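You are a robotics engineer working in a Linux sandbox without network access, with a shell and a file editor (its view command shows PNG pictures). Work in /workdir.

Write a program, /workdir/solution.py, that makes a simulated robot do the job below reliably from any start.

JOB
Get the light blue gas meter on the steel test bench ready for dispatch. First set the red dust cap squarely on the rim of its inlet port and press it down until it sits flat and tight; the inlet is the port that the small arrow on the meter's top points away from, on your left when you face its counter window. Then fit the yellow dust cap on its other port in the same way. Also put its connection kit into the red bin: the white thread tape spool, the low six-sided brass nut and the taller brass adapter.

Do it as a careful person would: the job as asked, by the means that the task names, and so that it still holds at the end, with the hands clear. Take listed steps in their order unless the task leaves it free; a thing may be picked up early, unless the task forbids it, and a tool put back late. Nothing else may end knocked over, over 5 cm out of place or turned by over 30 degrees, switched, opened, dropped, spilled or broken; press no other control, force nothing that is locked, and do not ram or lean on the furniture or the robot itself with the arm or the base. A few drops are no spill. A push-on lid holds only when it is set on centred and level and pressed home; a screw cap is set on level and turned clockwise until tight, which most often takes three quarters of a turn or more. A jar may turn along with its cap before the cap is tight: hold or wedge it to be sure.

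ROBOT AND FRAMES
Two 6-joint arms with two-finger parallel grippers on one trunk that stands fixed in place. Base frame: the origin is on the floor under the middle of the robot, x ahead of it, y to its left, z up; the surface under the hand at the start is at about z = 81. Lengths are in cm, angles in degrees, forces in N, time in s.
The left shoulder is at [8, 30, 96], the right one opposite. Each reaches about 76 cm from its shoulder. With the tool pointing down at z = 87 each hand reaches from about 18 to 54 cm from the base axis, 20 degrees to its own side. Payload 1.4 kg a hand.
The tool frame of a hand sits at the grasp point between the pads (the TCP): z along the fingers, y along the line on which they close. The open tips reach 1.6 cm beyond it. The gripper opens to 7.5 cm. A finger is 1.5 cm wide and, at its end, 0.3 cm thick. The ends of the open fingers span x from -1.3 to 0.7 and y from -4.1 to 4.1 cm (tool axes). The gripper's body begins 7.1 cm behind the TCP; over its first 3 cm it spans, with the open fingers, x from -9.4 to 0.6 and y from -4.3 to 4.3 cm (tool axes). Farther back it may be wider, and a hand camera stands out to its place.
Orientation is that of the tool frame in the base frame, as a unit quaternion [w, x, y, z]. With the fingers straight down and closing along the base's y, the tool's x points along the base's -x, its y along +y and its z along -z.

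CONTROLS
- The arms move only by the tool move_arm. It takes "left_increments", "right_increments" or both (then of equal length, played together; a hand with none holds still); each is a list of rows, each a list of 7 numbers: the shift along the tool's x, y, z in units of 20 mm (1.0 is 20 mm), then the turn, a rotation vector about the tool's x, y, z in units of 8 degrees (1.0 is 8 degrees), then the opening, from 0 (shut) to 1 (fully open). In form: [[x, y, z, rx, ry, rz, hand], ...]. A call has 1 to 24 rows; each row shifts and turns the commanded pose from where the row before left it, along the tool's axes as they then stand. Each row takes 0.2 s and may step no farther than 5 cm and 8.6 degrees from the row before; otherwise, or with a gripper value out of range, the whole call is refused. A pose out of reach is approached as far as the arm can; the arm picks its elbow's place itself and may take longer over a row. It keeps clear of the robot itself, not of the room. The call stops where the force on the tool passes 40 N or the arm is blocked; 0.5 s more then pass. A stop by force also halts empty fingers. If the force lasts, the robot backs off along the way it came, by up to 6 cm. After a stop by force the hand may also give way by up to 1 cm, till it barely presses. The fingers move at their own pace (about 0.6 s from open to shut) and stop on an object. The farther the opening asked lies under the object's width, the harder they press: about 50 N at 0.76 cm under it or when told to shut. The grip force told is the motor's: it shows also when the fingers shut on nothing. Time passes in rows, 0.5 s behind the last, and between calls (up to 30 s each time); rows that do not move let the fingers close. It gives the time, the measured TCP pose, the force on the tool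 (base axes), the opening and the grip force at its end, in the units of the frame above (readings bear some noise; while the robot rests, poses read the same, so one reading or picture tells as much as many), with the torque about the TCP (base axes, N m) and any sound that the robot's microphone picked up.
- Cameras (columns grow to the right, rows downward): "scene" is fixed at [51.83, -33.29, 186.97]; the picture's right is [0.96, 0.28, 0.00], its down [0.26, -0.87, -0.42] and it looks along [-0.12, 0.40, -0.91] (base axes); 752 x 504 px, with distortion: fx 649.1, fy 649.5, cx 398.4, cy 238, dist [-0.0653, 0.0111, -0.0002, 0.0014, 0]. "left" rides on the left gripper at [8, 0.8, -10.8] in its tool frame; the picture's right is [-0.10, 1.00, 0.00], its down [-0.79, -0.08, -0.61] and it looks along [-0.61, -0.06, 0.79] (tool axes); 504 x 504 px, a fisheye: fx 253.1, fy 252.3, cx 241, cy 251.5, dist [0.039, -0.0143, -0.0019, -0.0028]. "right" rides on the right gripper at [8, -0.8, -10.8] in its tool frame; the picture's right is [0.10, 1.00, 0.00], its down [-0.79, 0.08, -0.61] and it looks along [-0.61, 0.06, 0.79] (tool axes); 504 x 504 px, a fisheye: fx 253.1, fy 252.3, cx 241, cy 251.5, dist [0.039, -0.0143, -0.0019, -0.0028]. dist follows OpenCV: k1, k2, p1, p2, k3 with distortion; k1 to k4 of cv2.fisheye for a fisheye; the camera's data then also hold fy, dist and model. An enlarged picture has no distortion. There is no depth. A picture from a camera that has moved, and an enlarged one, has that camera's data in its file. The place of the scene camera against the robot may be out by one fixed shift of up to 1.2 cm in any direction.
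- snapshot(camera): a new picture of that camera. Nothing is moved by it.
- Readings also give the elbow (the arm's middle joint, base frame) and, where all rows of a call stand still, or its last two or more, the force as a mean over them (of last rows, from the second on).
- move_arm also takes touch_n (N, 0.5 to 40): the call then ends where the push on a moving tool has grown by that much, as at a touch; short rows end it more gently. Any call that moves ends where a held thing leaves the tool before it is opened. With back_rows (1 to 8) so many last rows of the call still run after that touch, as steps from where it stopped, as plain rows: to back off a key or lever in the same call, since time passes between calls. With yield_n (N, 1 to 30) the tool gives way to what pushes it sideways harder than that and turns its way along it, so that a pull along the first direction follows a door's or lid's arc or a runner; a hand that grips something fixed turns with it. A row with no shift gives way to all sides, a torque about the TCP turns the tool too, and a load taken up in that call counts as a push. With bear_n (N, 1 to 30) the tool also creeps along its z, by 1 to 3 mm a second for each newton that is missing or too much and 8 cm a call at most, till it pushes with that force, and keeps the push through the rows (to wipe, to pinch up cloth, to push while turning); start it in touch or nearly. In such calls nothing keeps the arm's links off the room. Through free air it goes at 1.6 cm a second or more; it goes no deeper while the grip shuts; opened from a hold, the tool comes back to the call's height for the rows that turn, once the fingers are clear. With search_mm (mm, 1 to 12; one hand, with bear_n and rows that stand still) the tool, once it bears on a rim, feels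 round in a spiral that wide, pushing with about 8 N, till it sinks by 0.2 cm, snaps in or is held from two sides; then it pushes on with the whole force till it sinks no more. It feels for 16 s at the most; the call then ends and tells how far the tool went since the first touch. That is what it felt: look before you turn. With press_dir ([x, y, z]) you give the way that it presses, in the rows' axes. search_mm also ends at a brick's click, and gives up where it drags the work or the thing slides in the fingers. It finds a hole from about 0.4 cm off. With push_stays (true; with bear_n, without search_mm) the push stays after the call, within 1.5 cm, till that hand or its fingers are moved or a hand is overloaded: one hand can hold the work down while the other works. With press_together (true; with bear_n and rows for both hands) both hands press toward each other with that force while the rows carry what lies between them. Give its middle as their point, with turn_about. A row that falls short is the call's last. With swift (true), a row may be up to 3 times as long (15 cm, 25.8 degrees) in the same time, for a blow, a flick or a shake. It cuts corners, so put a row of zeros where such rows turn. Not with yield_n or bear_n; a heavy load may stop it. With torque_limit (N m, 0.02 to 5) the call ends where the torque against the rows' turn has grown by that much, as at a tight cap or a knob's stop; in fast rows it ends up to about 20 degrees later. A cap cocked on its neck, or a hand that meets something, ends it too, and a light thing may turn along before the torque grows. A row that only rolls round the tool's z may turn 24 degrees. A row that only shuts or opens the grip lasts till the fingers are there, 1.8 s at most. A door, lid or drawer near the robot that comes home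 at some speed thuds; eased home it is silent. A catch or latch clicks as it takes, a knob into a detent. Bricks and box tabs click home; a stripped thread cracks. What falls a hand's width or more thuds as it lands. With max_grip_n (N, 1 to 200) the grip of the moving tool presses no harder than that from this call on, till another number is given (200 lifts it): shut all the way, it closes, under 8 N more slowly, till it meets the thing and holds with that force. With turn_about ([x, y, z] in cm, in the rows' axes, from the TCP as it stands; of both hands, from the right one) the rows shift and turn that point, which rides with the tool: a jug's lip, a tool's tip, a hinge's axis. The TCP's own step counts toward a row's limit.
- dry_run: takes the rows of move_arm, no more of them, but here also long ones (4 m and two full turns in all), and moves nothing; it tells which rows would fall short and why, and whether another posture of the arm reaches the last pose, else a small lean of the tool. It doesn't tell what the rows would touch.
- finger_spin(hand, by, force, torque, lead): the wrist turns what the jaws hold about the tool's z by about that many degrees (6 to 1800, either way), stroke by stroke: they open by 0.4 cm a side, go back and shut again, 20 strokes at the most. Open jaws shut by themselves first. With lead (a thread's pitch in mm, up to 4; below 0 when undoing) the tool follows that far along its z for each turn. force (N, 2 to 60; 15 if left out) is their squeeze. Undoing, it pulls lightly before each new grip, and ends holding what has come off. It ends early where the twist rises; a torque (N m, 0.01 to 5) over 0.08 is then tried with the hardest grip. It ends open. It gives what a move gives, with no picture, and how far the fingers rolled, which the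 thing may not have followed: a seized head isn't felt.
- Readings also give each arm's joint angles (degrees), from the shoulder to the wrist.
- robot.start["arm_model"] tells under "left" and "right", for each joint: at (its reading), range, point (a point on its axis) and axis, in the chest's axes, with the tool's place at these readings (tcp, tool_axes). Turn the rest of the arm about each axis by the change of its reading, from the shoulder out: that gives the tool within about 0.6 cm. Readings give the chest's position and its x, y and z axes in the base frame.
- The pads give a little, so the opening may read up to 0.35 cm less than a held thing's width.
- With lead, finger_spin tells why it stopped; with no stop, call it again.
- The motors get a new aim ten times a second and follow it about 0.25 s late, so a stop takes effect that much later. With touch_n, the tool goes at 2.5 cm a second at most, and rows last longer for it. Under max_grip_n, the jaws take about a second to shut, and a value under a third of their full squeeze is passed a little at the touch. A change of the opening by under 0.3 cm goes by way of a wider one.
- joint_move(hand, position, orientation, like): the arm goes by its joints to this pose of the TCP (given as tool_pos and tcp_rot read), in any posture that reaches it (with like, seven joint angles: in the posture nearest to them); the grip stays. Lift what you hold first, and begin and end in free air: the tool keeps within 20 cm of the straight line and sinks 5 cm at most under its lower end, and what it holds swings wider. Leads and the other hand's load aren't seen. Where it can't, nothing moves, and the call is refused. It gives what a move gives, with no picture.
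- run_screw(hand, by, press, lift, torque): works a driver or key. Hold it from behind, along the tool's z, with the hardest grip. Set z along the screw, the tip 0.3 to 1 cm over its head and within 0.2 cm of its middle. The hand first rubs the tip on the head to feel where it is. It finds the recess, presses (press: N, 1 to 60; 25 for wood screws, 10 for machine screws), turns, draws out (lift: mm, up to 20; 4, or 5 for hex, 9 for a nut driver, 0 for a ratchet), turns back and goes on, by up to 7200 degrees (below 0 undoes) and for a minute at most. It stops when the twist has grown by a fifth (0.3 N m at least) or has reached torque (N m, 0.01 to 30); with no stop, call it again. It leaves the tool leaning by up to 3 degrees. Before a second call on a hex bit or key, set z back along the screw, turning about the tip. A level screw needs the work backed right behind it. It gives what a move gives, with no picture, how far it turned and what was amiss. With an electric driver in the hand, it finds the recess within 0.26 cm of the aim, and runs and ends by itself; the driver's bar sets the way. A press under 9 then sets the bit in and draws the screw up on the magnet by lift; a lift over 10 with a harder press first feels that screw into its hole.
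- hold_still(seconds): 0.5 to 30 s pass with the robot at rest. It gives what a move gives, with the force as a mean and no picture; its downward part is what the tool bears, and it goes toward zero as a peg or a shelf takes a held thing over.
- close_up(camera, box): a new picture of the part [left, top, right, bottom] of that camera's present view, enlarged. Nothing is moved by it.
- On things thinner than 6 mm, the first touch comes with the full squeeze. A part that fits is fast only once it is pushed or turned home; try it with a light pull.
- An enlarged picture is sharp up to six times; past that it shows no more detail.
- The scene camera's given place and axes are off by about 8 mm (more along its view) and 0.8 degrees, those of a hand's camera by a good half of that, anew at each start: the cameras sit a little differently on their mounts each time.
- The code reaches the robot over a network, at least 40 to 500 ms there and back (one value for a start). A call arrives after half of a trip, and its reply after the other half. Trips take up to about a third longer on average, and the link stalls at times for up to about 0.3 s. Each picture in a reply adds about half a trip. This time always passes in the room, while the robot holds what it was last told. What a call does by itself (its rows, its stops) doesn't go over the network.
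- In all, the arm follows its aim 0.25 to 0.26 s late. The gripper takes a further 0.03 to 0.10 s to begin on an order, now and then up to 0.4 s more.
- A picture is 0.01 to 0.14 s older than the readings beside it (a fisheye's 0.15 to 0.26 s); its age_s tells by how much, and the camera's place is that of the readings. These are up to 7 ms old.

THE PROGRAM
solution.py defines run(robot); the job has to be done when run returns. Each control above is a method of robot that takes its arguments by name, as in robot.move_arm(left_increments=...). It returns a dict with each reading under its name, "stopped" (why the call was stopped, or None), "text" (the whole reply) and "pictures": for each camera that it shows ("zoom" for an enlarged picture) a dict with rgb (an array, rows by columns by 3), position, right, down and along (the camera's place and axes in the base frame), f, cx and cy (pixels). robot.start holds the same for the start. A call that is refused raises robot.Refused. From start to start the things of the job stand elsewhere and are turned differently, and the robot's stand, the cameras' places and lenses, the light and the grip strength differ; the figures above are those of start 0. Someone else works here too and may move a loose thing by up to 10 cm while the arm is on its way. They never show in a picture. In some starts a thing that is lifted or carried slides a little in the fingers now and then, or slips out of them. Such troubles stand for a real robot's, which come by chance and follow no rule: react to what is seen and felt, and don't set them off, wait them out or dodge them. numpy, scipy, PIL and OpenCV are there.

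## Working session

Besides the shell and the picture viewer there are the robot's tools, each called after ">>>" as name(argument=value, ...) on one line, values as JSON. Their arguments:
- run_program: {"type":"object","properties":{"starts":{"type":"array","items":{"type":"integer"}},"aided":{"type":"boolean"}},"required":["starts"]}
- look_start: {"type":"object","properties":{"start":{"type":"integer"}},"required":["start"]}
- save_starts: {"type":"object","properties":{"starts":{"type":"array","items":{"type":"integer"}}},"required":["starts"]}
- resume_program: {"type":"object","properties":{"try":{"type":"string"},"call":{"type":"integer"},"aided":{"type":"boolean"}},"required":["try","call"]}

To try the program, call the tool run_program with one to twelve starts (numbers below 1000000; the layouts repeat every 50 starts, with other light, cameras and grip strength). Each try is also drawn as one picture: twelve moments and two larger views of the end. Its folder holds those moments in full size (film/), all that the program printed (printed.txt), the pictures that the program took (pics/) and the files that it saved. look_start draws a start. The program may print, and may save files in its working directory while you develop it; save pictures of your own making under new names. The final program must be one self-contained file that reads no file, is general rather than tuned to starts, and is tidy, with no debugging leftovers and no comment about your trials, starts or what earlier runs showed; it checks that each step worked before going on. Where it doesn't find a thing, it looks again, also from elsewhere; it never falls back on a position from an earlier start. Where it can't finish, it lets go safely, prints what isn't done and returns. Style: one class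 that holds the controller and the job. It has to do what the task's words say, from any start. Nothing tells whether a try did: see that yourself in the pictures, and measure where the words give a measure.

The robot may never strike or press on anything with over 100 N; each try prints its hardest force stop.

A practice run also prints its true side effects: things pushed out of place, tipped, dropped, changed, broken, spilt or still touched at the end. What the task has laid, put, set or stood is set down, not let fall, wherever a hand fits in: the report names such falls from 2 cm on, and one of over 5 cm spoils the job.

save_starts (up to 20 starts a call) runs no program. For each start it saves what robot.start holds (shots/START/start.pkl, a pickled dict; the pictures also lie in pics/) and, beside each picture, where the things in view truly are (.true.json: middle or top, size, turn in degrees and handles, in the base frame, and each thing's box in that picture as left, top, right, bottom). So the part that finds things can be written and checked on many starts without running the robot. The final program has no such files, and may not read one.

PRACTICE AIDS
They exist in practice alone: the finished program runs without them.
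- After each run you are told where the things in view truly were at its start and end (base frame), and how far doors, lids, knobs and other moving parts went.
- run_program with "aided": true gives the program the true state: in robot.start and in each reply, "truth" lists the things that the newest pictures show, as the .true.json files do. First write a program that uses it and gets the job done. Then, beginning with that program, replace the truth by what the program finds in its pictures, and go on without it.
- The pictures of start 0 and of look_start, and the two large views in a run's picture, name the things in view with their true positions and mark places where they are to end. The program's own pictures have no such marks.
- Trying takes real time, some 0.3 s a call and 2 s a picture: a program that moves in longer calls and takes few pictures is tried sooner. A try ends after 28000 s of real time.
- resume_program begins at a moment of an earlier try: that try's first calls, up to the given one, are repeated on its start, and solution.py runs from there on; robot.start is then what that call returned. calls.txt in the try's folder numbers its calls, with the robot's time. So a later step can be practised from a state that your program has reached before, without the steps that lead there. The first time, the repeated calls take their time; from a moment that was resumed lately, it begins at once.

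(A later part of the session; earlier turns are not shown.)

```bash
s=s.replace("PLAN_CELL = 0.2  # cm per pixel of a plan view\n",'''PLAN_CELL = 0.2  # cm per pixel of a plan view
ATTEMPTS = 4

CAPS = {'red cap': 'inlet', 'yellow cap': 'outlet'}
KIT = ('tape', 'nut', 'adapter')
BENCH = 81.2
METER_HEIGHT = 24.6  # from the bench to the feet of the ports
PORTS = {'inlet': -6.5, 'outlet': 6.5}  # along the meter's arrow
RIM = 3.43  # over a port's foot
SKIRT = 1.2  # how far a cap sinks over the rim
BIN_WALLS = ((-5.8, 0, (0.2, 8), 8), (5.8, 0, (0.2, 8), 8), (0, 7.3, (6, 0.7), 7), (0, 7.8, (6, 0.2), 8), (0, -7.7, (6, 0.3), 5.2))
GRIP_WIDTH = {'red cap': 4.3, 'yellow cap': 4.3, 'tape': 5.4, 'nut': 4.1, 'adapter': 2.4}
GRIP_HEIGHT = {'red cap': 0.15, 'yellow cap': 0.15, 'tape': 0.15, 'nut': 0.25, 'adapter': 2.8}  # of the fingertips
LEAST_SUPPORT = {'meter': 0.25, 'port': 0.25, 'bin': 0.3, 'adapter': 0.35}  # share of an outline that must be seen
LEAST_ROOM = -0.3

FULL_OPENING = 7.5
PARKED = np.array([23.0, 47, 99])  # these places are for the left hand; the right one's are mirrored
CLEAR = np.array([33.0, 36, 97])
LOOKOUTS = (((33, 32, 105), 20, 0), ((34, 12, 120), 45, -20), ((34, 46, 105), 20, 10))
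TILTS = np.arange(10, 86, 2.5)
HEADINGS = np.arange(-90, 91, 5)
''')
open('/workdir/src/a_head.py','w').write(s)
s=open('/workdir/src/f_arm.py').read()
s=s.replace("WRIST_TO_TCP = np.array","FRICTION = np.array([0.22, 0.55, 0.45, 0.3, 0.3, 0.25])  # by how much a command leads a joint that just moves\nMOST_LEAD = np.array([1.0, 2.2, 2.2, 2.5, 1.5, 1.5])\nWRIST_TO_TCP = np.array",1)
s=s.replace("TIP_CORNER = np.array([0.65","PAD = np.array([-0.1, 0, 0.8])  # the middle of the pads' ends\nTIP_CORNER = np.array([0.65",1)
s=s.replace('''def plan_path(hand, start, goal, spheres, solids, margin):
    """Waypoints of a short way that keeps the margin, except close to ends that lie nearer; None if none is found."""''','''def plan_path(hand, start, goal, spheres, solids, margin, least_x):
    """Waypoints of a short way that keeps the margin and stays beyond least_x, as far as its ends do; None if none is found."""''')
s=s.replace('''        needed = np.minimum(margin, (gaps - 0.3 + 0.3 * length(forward(hand, path)[0][:, None] - places)).min(1))
        return np.all(clearance(hand, path, spheres, solids) > needed)
''','''        track = forward(hand, path)[0]
        needed = np.minimum(margin, (gaps - 0.3 + 0.3 * length(track[:, None] - places)).min(1))
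        return track[:, 0].min() > min(least_x, *places[:, 0] - 1) and np.all(clearance(hand, path, spheres, solids) > needed)
''')
open('/workdir/src/f_arm.py','w').write(s)
E
cat > dev/wrap.py <<'E'

# ================= development logging only
import pickle, functools, time as _time, traceback
np.set_printoptions(suppress=True, linewidth=220, precision=2)
_LOG = []; _J = []; _TRUTH = {}; _NAMES = {'meter': 'gas meter', 'bin': 'flat-cell bin', 'tape': 'thread tape', 'nut': 'union nut', 'adapter': 'brass adapter', 'red cap': 'dust cap', 'yellow cap': 'dust cap'}
class _Spy:
    def __init__(s, robot): s._r = robot; s.start = robot.start; s.Refused = robot.Refused; s.truth = []; s.take(robot.start)
    def take(s, r):
        t = r.get('truth') or []
        t = t['things'] if isinstance(t, dict) else t
        if t: s.truth = t
        return r
    def __getattr__(s, k):
        f = getattr(s._r, k)
        def g(**kw):
            r = s.take(f(**kw)); s.n = s.__dict__.get('n', 0) + 1
            for l in r['text'].splitlines():
                if l.startswith('heard'): print('     ', l)
            return r
        return g
def _true(name, near):
    c = [t for t in _J[0].robot.truth if t['name'] == _NAMES.get(name, 'gas meter') and 'foot_top_z' in t]
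    if not c: return ''
    t = min(c, key=lambda t: length(np.array(t['centre']) - near)); o = np.array([*t['centre'][:2], t['foot_top_z'][0]])
    if t['name'] == 'gas meter':
        o = o + turn(2, t['yaw']) @ [0, 1.6, 24.57]
        if name != 'meter': o = min((o + turn(2, t['yaw']) @ [x, 0, 0] for x in (-6.5, 6.5)), key=lambda p: length(p - near))
    return f"err {near - o} tyaw {t['yaw']} ttilt {t['tilt']}"
def _say(*a): print(f"[{_J[0].robot.__dict__.get('n', 0)} {_J[0].reading['time']:.0f}]", *a)
_refine = refine
def refine(view, shape, origin, axes, lean):
    f = _refine(view, shape, origin, axes, lean); name = [k for k, v in SHAPES.items() if v is shape][0]
    v = dict(vars(view)); v['rgb'] = cv2.imencode('.jpg', np.clip(view.rgb, 0, 255).astype(np.uint8), [cv2.IMWRITE_JPEG_QUALITY, 97])[1]
    _LOG.append(dict(name=name, view=v, origin=f.origin, axes=f.axes, support=f.support, truth=_J[0].robot.truth))
    _say(f"  fit#{len(_LOG)-1} {name} {'scene' if view.eye[2] > 150 else 'hand'} {f.origin} yaw {np.degrees(np.arctan2(f.axes[1,0], f.axes[0,0])):.0f} lean {np.degrees(np.cross(f.axes[:,2], UP))[:2].round(1)} sup {f.support:.2f} shown {f.shown:.1f}", _true(name, f.origin))
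    return f
def _desc(job, hand):
    p, F = job.pose(hand); F = F @ job.skew[hand]
    return f"{hand[0]} at {p} tilt {np.degrees(np.arccos(-F[2,2])):.0f} hd {np.degrees(np.arctan2(-F[0,1], F[1,1])):.0f} op {job.reading[hand+'_opening']}"
def _hook(name, after=None, before=None):
    f = getattr(Job, name)
    @functools.wraps(f)
    def g(s, *a, **k):
        n0 = s.robot.__dict__.get('n', 0)
        if before: before(s, a)
        r = f(s, *a, **k)
        if after: after(s, a, r, s.robot.__dict__.get('n', 0) - n0)
        return r
    setattr(Job, name, g)
_hook('travel', lambda s, a, r, n: _say('travel', _desc(s, a[0])))
_hook('creep', lambda s, a, r, n: _say(f'  creep {n}', _desc(s, a[0]), 'miss', s.pose(a[0])[0] - a[1], 'lead', (s.aim[a[0]] - s.joints(a[0])).round(1)))
_hook('calibrate', lambda s, a, r, n: _say('mount', s.mount, s.gains))
_hook('level', lambda s, a, r, n: _say('     skew', to_vector(s.skew[a[0]]).round(1), '->', a[2].origin))
_hook('find_edge', lambda s, a, r, n: _say('edge', s.edge))
_hook('best', lambda s, a, r, n: _say('  best', a[1], 'score %.2f' % a[0].score.max()))
_hook('set_fingers', lambda s, a, r, n: _say('fingers', _desc(s, a[0])))
_hook('inspect_grip', lambda s, a, r, n: _say('  grip', s.held[a[0]].offset, s.held[a[0]].axis))
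for _n in ('fetch_cap', 'seat', 'press', 'stow', 'pick', 'put', 'survey', 'locate', 'recover'):
    _hook(_n, before=lambda s, a, _n=_n: _say('==', _n, *[x for x in a if isinstance(x, (str, list))]))
_arrow = arrow_match
def arrow_match(*a):
    m = _arrow(*a); _say('     arrow %.2f' % m); return m
_edge = front_edge
def front_edge(view, near):
    v = dict(vars(view)); v['rgb'] = cv2.imencode('.jpg', np.clip(view.rgb, 0, 255).astype(np.uint8), [cv2.IMWRITE_JPEG_QUALITY, 97])[1]
    _LOG.append(dict(name='edge', view=v, origin=near, truth=_J[0].robot.truth)); return _edge(view, near)
def run(robot):
    job = Job(_Spy(robot)); _J.append(job)
    try: job.run()
    except Exception: print(traceback.format_exc())
    finally: pickle.dump(_LOG, open('log.pkl', 'wb'))
E
cat > build.sh <<'E'
#!/bin/bash
# ./build.sh -> clean solution ; ./build.sh dev -> with logging to log.txt
cd /workdir
cat src/[a-z]_*.py > solution.py
if [ "$1" = dev ]; then
cat dev/wrap.py >> solution.py
cat >> solution.py <<'F'
import builtins
_file = open('log.txt', 'w')
def print(*a):
    builtins.print(*a, file=_file, flush=True)
    if not str(a[0]).startswith(('[', ' ')): builtins.print(*a)
F
fi
python -c "import ast;ast.parse(open('solution.py').read())" && wc -l solution.py
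E
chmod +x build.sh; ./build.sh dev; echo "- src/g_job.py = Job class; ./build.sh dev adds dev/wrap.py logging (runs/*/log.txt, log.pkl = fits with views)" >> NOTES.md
```

```text
 0 ]  met 0/6 1 bin 0/5 2 red -/6 46 yel -/6 62 tap 0/6 2 nut 3/6 1 ada 0/6 1
 1 n 0/6 1 red 0/6 1 yel 2/6 1 tap -/6 21 nut 1/6 0 ada 0/6 0
 2 .67]  met 0/6 4 bin 0/5 2 red 0/6 2 yel 2/6 1 tap 3/6 2 nut 1/6 2 ada 0/6 2
 3 .22]  met 0/6 1 bin 0/5 2 red 1/6 1 yel 0/6 1 tap 1/6 1 nut 3/6 1 ada 1/6 1
 4 6 3 bin 0/5 2 red 0/6 2 yel 2/6 2 tap 0/6 2 nut 1/6 2 ada 0/6 2
 5 .26]  met 0/6 5 bin 0/6 1 red 0/6 1 yel 0/6 0 tap 0/6 1 nut 2/6 1 ada 1/6 1
 6 .06]  met 0/6 2 bin 0/5 2 red 0/6 2 yel 1/6 2 tap 2/6 1 nut 2/6 1 ada 0/6 1
 7  0/6 0 bin 0/4 2 red 0/6 3 yel 0/6 3 tap 0/6 3 nut 2/6 2 ada 1/6 3
 8  0/6 3 bin 0/5 1 red 0/6 1 yel 0/6 1 tap 0/6 1 nut 2/6 0 ada 1/6 1
 9 .07]  met 1/6 4 bin 0/6 4 red 0/6 4 yel 0/6 4 tap 0/6 4 nut 2/6 3 ada -/6 5
10 .64]  met 0/6 2 bin 0/4 1 red 0/6 1 yel 0/6 1 tap 0/6 1 nut 2/6 1 ada 1/6 2
11  0/6 6 bin 0/4 1 red 0/6 2 yel 0/6 2 tap 0/6 2 nut 2/6 2 ada 1/6 2
12 ]  met 0/6 3 bin 0/4 2 red 1/6 4 yel 1/6 3 tap 0/6 2 nut 2/6 3 ada 0/6 2
13 n 0/5 2 red 0/6 2 yel 0/6 2 tap 0/6 2 nut 2/6 3 ada 1/6 2
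14 .41]  met 5/6 2 bin 0/6 2 red 0/6 3 yel 3/6 0 tap 2/6 2 nut 2/6 3 ada 0/6 2
15 ]  met 0/6 5 bin 0/6 1 red 0/6 1 yel -/6 29 tap 0/6 0 nut 1/6 0 ada 0/6 1
16 .5 ]  met 0/6 4 bin 0/6 3 red 0/6 2 yel 2/6 3 tap 0/6 2 nut 1/6 3 ada 0/6 2
17 .2 ]  met 0/6 2 bin 0/5 1 red 0/6 1 yel 0/6 1 tap 0/6 1 nut 3/6 1 ada 1/6 1
18  0/6 2 bin 0/6 3 red 0/6 3 yel 0/6 3 tap 0/6 3 nut 2/6 3 ada 1/6 3
19 .16]  met 0/6 5 bin 0/6 1 red 0/6 1 yel 0/6 0 tap 0/6 1 nut 2/6 1 ada 0/6 1
[-0
1279 solution.py
```

>>> run_program(starts=[17], aided=true)

```text
start 17: the program ran to its end; ended at 331 s after 200 calls; force stops 0; side effects: none; picture: runs/012_start17/film.png
truly, at the start (base frame, cm): gas meter middle [55.5, -4.7, 95.0], turned 52.0 degrees; thread tape middle [49.0, 16.1, 81.7], turned 42.0 degrees; flat-cell bin middle [60.2, 20.0, 85.0], turned 0.0 degrees; union nut middle [50.2, 29.1, 81.9], turned 92.0 degrees; brass adapter middle [52.8, 41.7, 83.0], turned 165.0 degrees; dust cap middle [51.0, -32.0, 81.8], turned -90.0 degrees; dust cap middle [53.0, -26.0, 81.8], turned -90.0 degrees; clamp button middle [44.6, 42.5, 76.7], slid to -0.0 (shut 0.0, open 0.4); flow nozzle middle [70.7, 31.0, 83.1], turned -90.0 degrees; flow nozzle middle [70.2, 24.0, 83.1], turned -70.0 degrees; left flap latch middle [46.4, 36.8, 58.4], slid to 0.0 (shut 0.0, open 2.0); worn gasket middle [69.7, 14.0, 81.1], turned -90.0 degrees; jack knob middle [74.5, -23.0, 85.2], turned to 1079.3 degrees (shut 0.0, open 1080.0); blanking cap middle [75.0, -42.0, 81.3], turned -90.0 degrees; gasket middle [71.2, -6.0, 81.1], turned -90.0 degrees; pipe clamp middle [74.9, -51.2, 81.7], turned 110.0 degrees
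truly, at the end (base frame, cm): gas meter middle [55.5, -4.7, 95.0], turned 52.0 degrees; thread tape middle [62.0, 21.2, 82.1], turned 50.0 degrees; flat-cell bin middle [59.9, 20.7, 85.0], turned -4.0 degrees; union nut middle [61.7, 21.1, 83.8], turned 108.0 degrees; brass adapter middle [59.8, 25.5, 83.4], turned 148.0 degrees; clamp button middle [44.6, 42.5, 76.7], slid to -0.0 (shut 0.0, open 0.4)
truly, parts that move: clamp button slides from 0 (shut) to 4 (open) mm: -0 at the start, -0 to -0 on the way, -0 at the end; left flap latch slides from 0 (shut) to 20 (open) mm: 0 at the start, 0 to 0 on the way, 0 at the end; jack knob turns from 0 (shut) to 1080 (open) degrees: 1079.3 at the start, 1079.3 to 1079.3 on the way, 1079.3 at the end; pipe sealing head slides from 0 (shut) to 9 (open) mm: 3.3 at the start, 3.3 to 3.3 on the way, 3.3 at the end; pick-up head turns from 0 (shut) to 50 (open) degrees: 0 at the start, 0 to 0 on the way, 0 at the end; jack plate slides from 0 (shut) to 24 (open) mm: 24 at the start, 24 to 24 on the way, 24 at the end; jack link turns from -10 (shut) to 1 (open) degrees: -0 at the start, -0 to -0 on the way, -0 at the end; jack link turns from -10 (shut) to 1 (open) degrees: -0 at the start, -0 to -0 on the way, -0 at the end
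done: red cap on the inlet
done: yellow cap on the outlet
done: tape into the bin
done: nut into the bin
done: adapter into the bin
```

```bash
cd /workdir; ls; wc -l src/*.py; cat runs/012_start17/log.txt | head -150
```

```text
build.sh
dev
pics
runs
shots
solution.py
src
start0
   73 src/a_head.py
   68 src/b_camera.py
   78 src/c_shapes.py
   33 src/d_models.py
   90 src/e_fit.py
   84 src/e_spot.py
  129 src/f_arm.py
  648 src/g_job.py
 1203 total
[2 6] travel l at [23.2  47.04 98.91] tilt 0 hd 44 op 7.48
[4 12] travel r at [ 23.21 -47.14  98.85] tilt 0 hd -45 op 7.51
[6 12] mount {'left': array([-0.63,  0.18,  0.31]), 'right': array([0., 0., 0.])} {'scene': array([1.02, 0.99, 0.99], dtype=float32), 'right': array([0.97, 1.  , 1.04], dtype=float32), 'left': array([1.01, 1.  , 0.99], dtype=float32)}
[6 12] == survey ['meter', 'bin', 'red cap', 'yellow cap', 'tape', 'nut', 'adapter']
[7 13] travel l at [23.18 47.03 98.9 ] tilt 0 hd 44 op 7.48
[8 14] travel r at [ 23.21 -47.13  98.85] tilt 0 hd -45 op 7.51
[10 14]   fit#0 meter scene [ 53.86  -4.33 106.55] yaw 53 lean [-0.  -0.2] sup 0.89 shown 1.0 err [-0.37 -0.62  0.98] tyaw 52.0 ttilt 0
[10 14]      arrow 0.59
[11 14]   fit#1 bin scene [59.36 19.69 80.55] yaw 180 lean [0.1 0.1] sup 0.51 shown 1.0 err [-0.84 -0.31 -0.45] tyaw 0.0 ttilt 0
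[12 14]   fit#2 red cap scene [ 52.72 -26.33  82.21] yaw -0 lean [-0.  0.] sup 0.83 shown 1.0 err [-0.28 -0.33  1.21] tyaw -90.0 ttilt 0
[13 14]   fit#3 yellow cap scene [ 50.82 -32.2   82.59] yaw -0 lean [ 0. -0.] sup 0.86 shown 1.0 err [-0.18 -0.2   1.59] tyaw -90.0 ttilt 0
[14 14]   fit#4 tape scene [48.33 15.69 82.05] yaw 0 lean [-0. -0.] sup 0.66 shown 1.0 err [-0.67 -0.41  1.05] tyaw 42.0 ttilt 0
[15 14]   fit#5 nut scene [ 50.57 -32.82  81.2 ] yaw 38 lean [-0.  0.] sup 0.16 shown 1.0 err [  0.37 -61.92   0.2 ] tyaw 92.0 ttilt 0
[16 14]   fit#6 nut scene [51.82 42.03 81.32] yaw 15 lean [-0.  0.] sup 0.44 shown 1.0 err [ 1.62 12.93  0.32] tyaw 92.0 ttilt 0
[17 14]   fit#7 nut scene [49.34 28.81 81.64] yaw 3 lean [-0.1  0. ] sup 0.73 shown 1.0 err [-0.86 -0.29  0.64] tyaw 92.0 ttilt 0
[18 14]   fit#8 adapter scene [ 51.16 -32.26  80.99] yaw 14 lean [0. 0.] sup 0.19 shown 1.0 err [ -1.64 -73.96  -0.01] tyaw 165.0 ttilt 0
[19 14]   fit#9 adapter scene [52.07 40.97 83.24] yaw 16 lean [-0.1 -0. ] sup 0.87 shown 1.0 err [-0.73 -0.73  2.24] tyaw 165.0 ttilt 0
[20 22] travel l at [23.15 47.03 98.9 ] tilt 0 hd 45 op 7.48
[21 23] travel r at [ 23.18 -47.11  98.84] tilt 0 hd -45 op 7.51
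[21 23] == fetch_cap red cap inlet
[21 23] == locate meter right
[23 32] travel r at [ 46.16  -7.52 117.07] tilt 47 hd 28 op 7.51
[24 32]   fit#10 meter hand [ 54.65  -2.97 106.15] yaw 53 lean [-1.9  0.1] sup 0.55 shown 1.0 err [0.41 0.74 0.58] tyaw 52.0 ttilt 0
[24 32]      skew [ 1.   0.9 -1.1] -> [ 54.62  -3.3  106.  ]
[24 32]      arrow 0.29
[24 32] == locate red cap right
[26 41] travel r at [ 45.82 -26.13  92.32] tilt 39 hd 4 op 7.51
[27 41]   fit#11 red cap hand [ 52.68 -26.08  81.51] yaw 0 lean [0.3 1. ] sup 0.85 shown 1.0 err [-0.32 -0.08  0.51] tyaw -90.0 ttilt 0
[27 41]      skew [ 0.8  1.6 -0.8] -> [ 52.55 -26.03  81.43]
[28 41] edge 44.90291733633647
[28 41] == pick right red cap
[28 41]   best red cap score 1.85
[29 46] travel r at [ 52.06 -26.44  89.38] tilt 45 hd 50 op 6.68
[30 46]   fit#13 red cap hand [ 53.13 -26.55  81.53] yaw -0 lean [0.9 1.1] sup 0.79 shown 1.0 err [ 0.13 -0.55  0.53] tyaw -90.0 ttilt 0
[30 46]      skew [0.6 1.7 0.1] -> [ 53.04 -26.5   81.52]
[30 46]   best red cap score 1.84
[31 48]   creep 1 r at [ 52.57 -26.91  86.26] tilt 45 hd 50 op 6.68 miss [-0.06  0.08  0.  ] lead [-0.4  0.8  0.2 -0.2 -0.7 -0.5]
[34 51]   creep 3 r at [ 52.71 -26.93  83.26] tilt 45 hd 50 op 6.68 miss [0.08 0.06 0.  ] lead [-0.2 -0.4  0.5 -0.1 -0.2 -0. ]
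[35 52] fingers r at [ 52.62 -26.9   83.21] tilt 45 hd 50 op 4.2
[36 54]   creep 1 r at [ 52.62 -26.97  88.93] tilt 45 hd 50 op 4.2 miss [ 0.   -0.07 -0.28] lead [-0.1 -0.9 -0.2  0.1 -0.2 -0.1]
[36 54] == seat right inlet
[36 54] == locate meter right
[38 62] travel r at [ 47.24  -6.35 117.55] tilt 47 hd 29 op 4.2
[39 62]   fit#14 meter hand [ 54.15  -3.65 105.98] yaw 53 lean [-1.  -0.5] sup 0.75 shown 1.0 err [-0.09  0.06  0.41] tyaw 52.0 ttilt 0
[39 62]      skew [ 0.7  1.8 -0.6] -> [ 54.16  -3.72 105.97]
[39 62]      arrow 0.43
[40 62]   fit#15 red cap hand [ 47.81  -6.22 115.81] yaw 29 lean [1.1 1.6] sup 0.67 shown 1.0 err [-0.19 -0.22  0.71] tyaw -111.0 ttilt 3
[40 62]   grip [ 0.97 -0.25  1.62] [-0.74  0.03 -0.67]
[40 62]   best inlet score 2.00
[41 65] travel r at [ 49.72  -8.93 113.68] tilt 45 hd 25 op 4.2
[42 65]   fit#16 port hand [ 50.2   -9.17 106.09] yaw 53 lean [-0.1 -0.8] sup 0.68 shown 1.0 err [-0.04 -0.34  0.52] tyaw 52.0 ttilt 0
[42 65]   fit#17 thread hand [ 50.2   -9.18 106.09] yaw 53 lean [-0.1 -0.7] sup 0.70 shown 1.0 err [-0.04 -0.34  0.52] tyaw 52.0 ttilt 0
[42 65]      skew [ 0.8  1.5 -0.8] -> [ 50.25  -9.19 106.1 ]
[44 69]   creep 2 r at [ 49.72  -9.27 111.89] tilt 46 hd 25 op 4.2 miss [ 0.   -0.04 -0.15] lead [-0.2 -0.9  0.5 -0.8 -0.2  0.2]
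[45 69]   fit#18 red cap hand [ 50.34  -9.12 110.16] yaw 25 lean [0.1 0.1] sup 0.70 shown 1.0 err [-0.06 -0.32  0.66] tyaw -116.0 ttilt 1
[45 69]   grip [ 0.91 -0.26  1.69] [-0.74  0.04 -0.68]
[46 69]   fit#19 port hand [ 50.2   -9.2  106.08] yaw 53 lean [ 0.2 -0.7] sup 0.50 shown 1.0 err [-0.03 -0.36  0.51] tyaw 52.0 ttilt 0
[46 69]   fit#20 thread hand [ 50.19  -9.2  106.09] yaw 53 lean [ 0.1 -0.8] sup 0.70 shown 1.0 err [-0.05 -0.36  0.52] tyaw 52.0 ttilt 0
[46 69]      skew [ 0.8  1.3 -1. ] -> [ 50.21  -9.2  106.09]
[50 73]   creep 4 r at [ 49.56  -9.3  111.63] tilt 46 hd 25 op 4.2 miss [-0.04 -0.02 -0.02] lead [-0.1 -0.2 -0.2  0.1 -0.   0. ]
[52 75]   creep 2 r at [ 49.66  -9.33 110.6 ] tilt 46 hd 25 op 4.2 miss [ 0.06 -0.05 -0.05] lead [-0.  -0.6 -0.4 -0.2  0.2 -0.1]
[54 77]   creep 2 r at [ 49.68  -9.32 110.02] tilt 46 hd 25 op 4.2 miss [ 0.02  0.01 -0.02] lead [-0.1  0.3  0.4 -0.2  0.2 -0.1]
[55 79] fingers r at [ 49.65  -9.27 110.05] tilt 46 hd 25 op 5.62
[56 82]   creep 1 r at [ 49.68  -9.34 115.11] tilt 47 hd 25 op 5.62 miss [ 0.03 -0.07  0.06] lead [-0.1  0.9 -1.1  0.8  0.2  0. ]
[56 82] == press right red cap inlet
[56 82]   best red cap score 1.99
[57 83]   creep 1 r at [ 49.69  -9.57 113.58] tilt 47 hd 25 op 0.85 miss [ 0.02 -0.03 -0.28] lead [-0.  -0.9  0.7 -0.8  0.4 -0.3]
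[59 85]   creep 2 r at [ 49.67  -9.53 111.56] tilt 47 hd 25 op 0.85 miss [-0.    0.01 -0.1 ] lead [-0.1 -0.9  0.4 -0.6  0.2 -0.3]
      heard: snap
[61 87]   creep 2 r at [ 49.8   -9.48 111.42] tilt 48 hd 25 op 0.85 miss [0.13 0.06 0.26] lead [-0.1  0.4  0.5  0.2 -0.3  0.1]
[63 95]   creep 1 r at [ 49.86  -9.48 115.35] tilt 48 hd 25 op 0.85 miss [-0.13 -0.07 -0.09] lead [-0.   0.1  0.4 -0.2 -0.1 -0. ]
done: red cap on the inlet
[63 95] == fetch_cap yellow cap outlet
[63 95] == locate meter right
[64 96] travel r at [ 46.63  -7.14 117.99] tilt 48 hd 28 op 0.85
[65 96]   fit#21 meter hand [ 54.31  -3.65 105.94] yaw 54 lean [-0.8  0.9] sup 0.52 shown 1.0 err [0.08 0.07 0.37] tyaw 52.0 ttilt 0
[65 96]      skew [ 0.9  2.1 -1.2] -> [ 54.18  -3.75 105.83]
[65 96]      arrow 0.32
[65 96] == locate yellow cap right
[67 104] travel r at [ 46.85 -31.36  93.75] tilt 25 hd -3 op 0.85
[68 104]   fit#22 yellow cap hand [ 50.35 -32.18  81.61] yaw -0 lean [ 0.1 -0.5] sup 0.87 shown 1.0 err [-0.65 -0.18  0.61] tyaw -90.0 ttilt 0
[68 104]      skew [ 0.7  1.8 -1.3] -> [ 50.4  -32.14  81.62]
[68 104] == pick right yellow cap
[68 104]   best yellow cap score 1.99
[69 110] travel r at [ 49.68 -32.02  88.59] tilt 64 hd -5 op 6.66
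[70 110]   fit#23 yellow cap hand [ 50.41 -32.26  81.53] yaw 0 lean [ 1.  -0.9] sup 0.78 shown 1.0 err [-0.59 -0.26  0.53] tyaw -90.0 ttilt 0
[70 110]      skew [ 1.2  1.3 -0.1] -> [ 50.48 -32.17  81.54]
[70 110]   best yellow cap score 1.98
[71 112]   creep 1 r at [ 49.69 -32.09  85.96] tilt 65 hd -5 op 6.66 miss [-0.03  0.01  0.01] lead [-0.1  0.3  0.4 -0.6 -0.2 -0.5]
[73 114]   creep 2 r at [ 49.73 -32.17  82.87] tilt 65 hd -5 op 6.66 miss [ 0.01 -0.07 -0.08] lead [ 0.   0.3 -0.2 -0.5  0.3 -0.5]
[74 116] fingers r at [ 49.83 -32.19  82.96] tilt 66 hd -5 op 4.19
[75 118]   creep 1 r at [ 49.85 -32.16  88.75] tilt 65 hd -5 op 4.19 miss [ 0.02  0.03 -0.21] lead [-0.3 -0.8 -0.3  0.3 -0.4 -0.3]
[75 118] == seat right outlet
[75 118] == locate meter right
[77 129] travel r at [ 46.74  -6.82 117.51] tilt 47 hd 28 op 4.18
[78 129]   fit#24 meter hand [ 54.07  -4.06 106.13] yaw 55 lean [-1.5  0.6] sup 0.48 shown 1.0 err [-0.17 -0.35  0.56] tyaw 52.0 ttilt 0
[78 129]      skew [ 1.6  2.  -0.3] -> [ 54.    -4.23 106.04]
[78 129]      arrow 0.30
[79 129]   fit#25 yellow cap hand [ 47.16  -6.79 115.84] yaw 29 lean [  9.1 -15.5] sup 0.78 shown 1.0 err [-0.44 -0.29  1.24] tyaw -57.0 ttilt 18
[79 129]   grip [ 1.02 -0.29  1.45] [-0.92  0.02 -0.39]
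[79 129]   best outlet score 1.90
[80 133] travel r at [ 56.56   0.92 114.19] tilt 65 hd 9 op 4.18
[81 133]   fit#26 port hand [ 57.96   1.25 106.09] yaw 55 lean [-0.5 -1.3] sup 0.61 shown 1.0 err [-0.28 -0.15  0.52] tyaw 52.0 ttilt 0
[81 133]   fit#27 thread hand [ 57.92   1.23 106.1 ] yaw 55 lean [-0.3 -1.6] sup 0.55 shown 1.0 err [-0.32 -0.18  0.53] tyaw 52.0 ttilt 0
[81 133]      skew [ 1.6  1.3 -0.8] -> [ 58.04   1.19 106.12]
[86 139]   creep 5 r at [ 57.15   1.26 111.93] tilt 66 hd 9 op 4.18 miss [ 0.03 -0.03 -0.01] lead [-0.1  0.4  0.   0.2 -0.   0.1]
[87 139]   fit#28 yellow cap hand [ 58.03   1.19 110.49] yaw 10 lean [0.1 0.8] sup 0.80 shown 1.0 err [-0.27 -0.31  0.59] tyaw -75.0 ttilt 1
[87 139]   grip [ 1.01 -0.3   1.44] [-0.91  0.03 -0.4 ]
[88 139]   fit#29 port hand [ 58.28   1.13 106.16] yaw 55 lean [-0.1  0.8] sup 0.58 shown 1.0 err [ 0.04 -0.28  0.59] tyaw 52.0 ttilt 0
[88 139]   fit#30 thread hand [ 58.28   1.12 106.16] yaw 55 lean [-0.2  1.1] sup 0.48 shown 1.0 err [ 0.04 -0.29  0.59] tyaw 52.0 ttilt 0
[88 139]      skew [ 1.6  1.6 -0.7] -> [ 58.24   1.12 106.16]
[96 147]   creep 8 r at [ 57.4    1.1  111.15] tilt 64 hd 9 op 4.18 miss [ 0.05 -0.13 -0.25] lead [ 0.   0.3 -0.1 -0.1 -0.   0. ]
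[99 149]   creep 3 r at [ 57.47   1.4  111.04] tilt 66 hd 9 op 4.18 miss [0.12 0.17 0.64] lead [ 0.   0.1  0.6  2.6 -0.5  0.1]
[102 152]   creep 3 r at [ 57.26   1.36 111.  ] tilt 66 hd 9 op 4.18 miss [0.11 0.17 0.6 ] lead [-0.   0.5  0.6  3.6 -0.5  0.2]
[104 153]   creep 2 r at [ 56.97   1.12 110.5 ] tilt 65 hd 9 op 4.18 miss [ 0.01 -0.04  0.1 ] lead [ 0.2  0.8 -0.3  2.6  0.2  0.4]
[107 156]   creep 3 r at [ 57.04   1.2  109.83] tilt 65 hd 9 op 4.18 miss [0.07 0.08 0.04] lead [ 0.1 -0.8  0.2  1.5  0.2  0.2]
[108 159] fingers r at [ 57.14   1.1  109.84] tilt 65 hd 9 op 5.57
[109 161]   creep 1 r at [ 56.89   1.02 114.6 ] tilt 64 hd 9 op 5.57 miss [-0.25 -0.08 -0.24] lead [ 0.2  0.4 -0.   0.3  0.3  0.2]
[109 161] == press right yellow cap outlet
[109 161]   best yellow cap score 1.89
[111 164]   creep 2 r at [ 56.91   0.94 113.24] tilt 64 hd 10 op 0.91 miss [ 0.07  0.04 -0.45] lead [-0.2 -1.4  0.5 -0.7 -0.3 -0.2]
[117 169]   creep 6 r at [ 56.89   0.94 111.43] tilt 65 hd 10 op 0.91 miss [ 0.05  0.04 -0.06] lead [-0.2 -1.   0.5 -0.2 -0.2  0.1]
[119 171]   creep 2 r at [ 56.95   0.94 111.32] tilt 66 hd 10 op 0.91 miss [0.11 0.04 0.33] lead [-0.1  0.3  0.6  0.6 -0.1  0.1]
      heard: snap
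[121 178]   creep 1 r at [ 56.92   0.8  114.94] tilt 65 hd 9 op 0.91 miss [-0.2  -0.09 -0.21] lead [-0.   0.8 -1.   0.8 -0.2 -0.2]
done: yellow cap on the outlet
[121 178] == stow tape
[121 178] == locate bin left
[123 189] travel r at [ 23.16 -47.08  98.96] tilt 3 hd -44 op 0.91
[125 196] travel l at [ 52.67  21.56 100.04] tilt 26 hd -21 op 7.48
[126 196]   fit#31 bin hand [61.4  19.38 81.3 ] yaw -175 lean [0.7 1.7] sup 0.43 shown 1.0 err [ 1.2  -0.62  0.3 ] tyaw 0.0 ttilt 0
[126 196] == locate tape left
[127 201] travel l at [44.18 16.47 93.24] tilt 25 hd -19 op 7.48
[128 201]   fit#32 tape hand [49.52 15.12 81.54] yaw -0 lean [ 2.3 -0.2] sup 0.60 shown 1.0 err [ 0.52 -0.98  0.54] tyaw 42.0 ttilt 0
[128 201]      skew [-1.8  0.5  0.8] -> [49.55 15.54 81.52]
[128 201] == pick left tape
[128 201]   best tape score 1.44
[129 205] travel l at [49.13 15.48 89.99] tilt 33 hd -16 op 7.48
[130 205]   fit#33 tape hand [49.35 15.51 81.52] yaw 0 lean [1.2 1.5] sup 0.74 shown 1.0 err [ 0.35 -0.59  0.52] tyaw 42.0 ttilt 0
[130 205]      skew [-2.   1.7  1.6] -> [49.21 15.64 81.52]
[130 205]   best tape score 1.76
[131 207]   creep 1 l at [48.67 15.83 86.26] tilt 32 hd -15 op 7.48 miss [-0.04  0.06 -0.11] lead [-0.1  0.5  0.4 -0.5 -0.   0.3]
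[132 208]   creep 1 l at [48.77 15.75 83.45] tilt 32 hd -15 op 7.48 miss [ 0.06 -0.02  0.08] lead [ 0.2  0.4  0.7 -0.8  0.4  0.1]
[133 210] fingers l at [48.74 15.73 83.4 ] tilt 32 hd -15 op 5.08
[134 212]   creep 1 l at [48.61 15.76 88.9 ] tilt 32 hd -15 op 5.08 miss [-0.13  0.03 -0.5 ] lead [ 0.  -0.9 -0.7  0.5  0.1  0.1]
[134 212] == locate bin left
[136 218] travel l at [ 55.11  21.13 100.39] tilt 26 hd -20 op 5.07
[137 218]   fit#34 bin hand [61.28 20.22 80.92] yaw -179 lean [-0.6  1.9] sup 0.38 shown 1.0 err [ 1.08  0.22 -0.08] tyaw 0.0 ttilt 0
[137 218]   best bin score 0.96
[138 222] travel l at [61.85 20.85 94.38] tilt 33 hd -6 op 5.07
```

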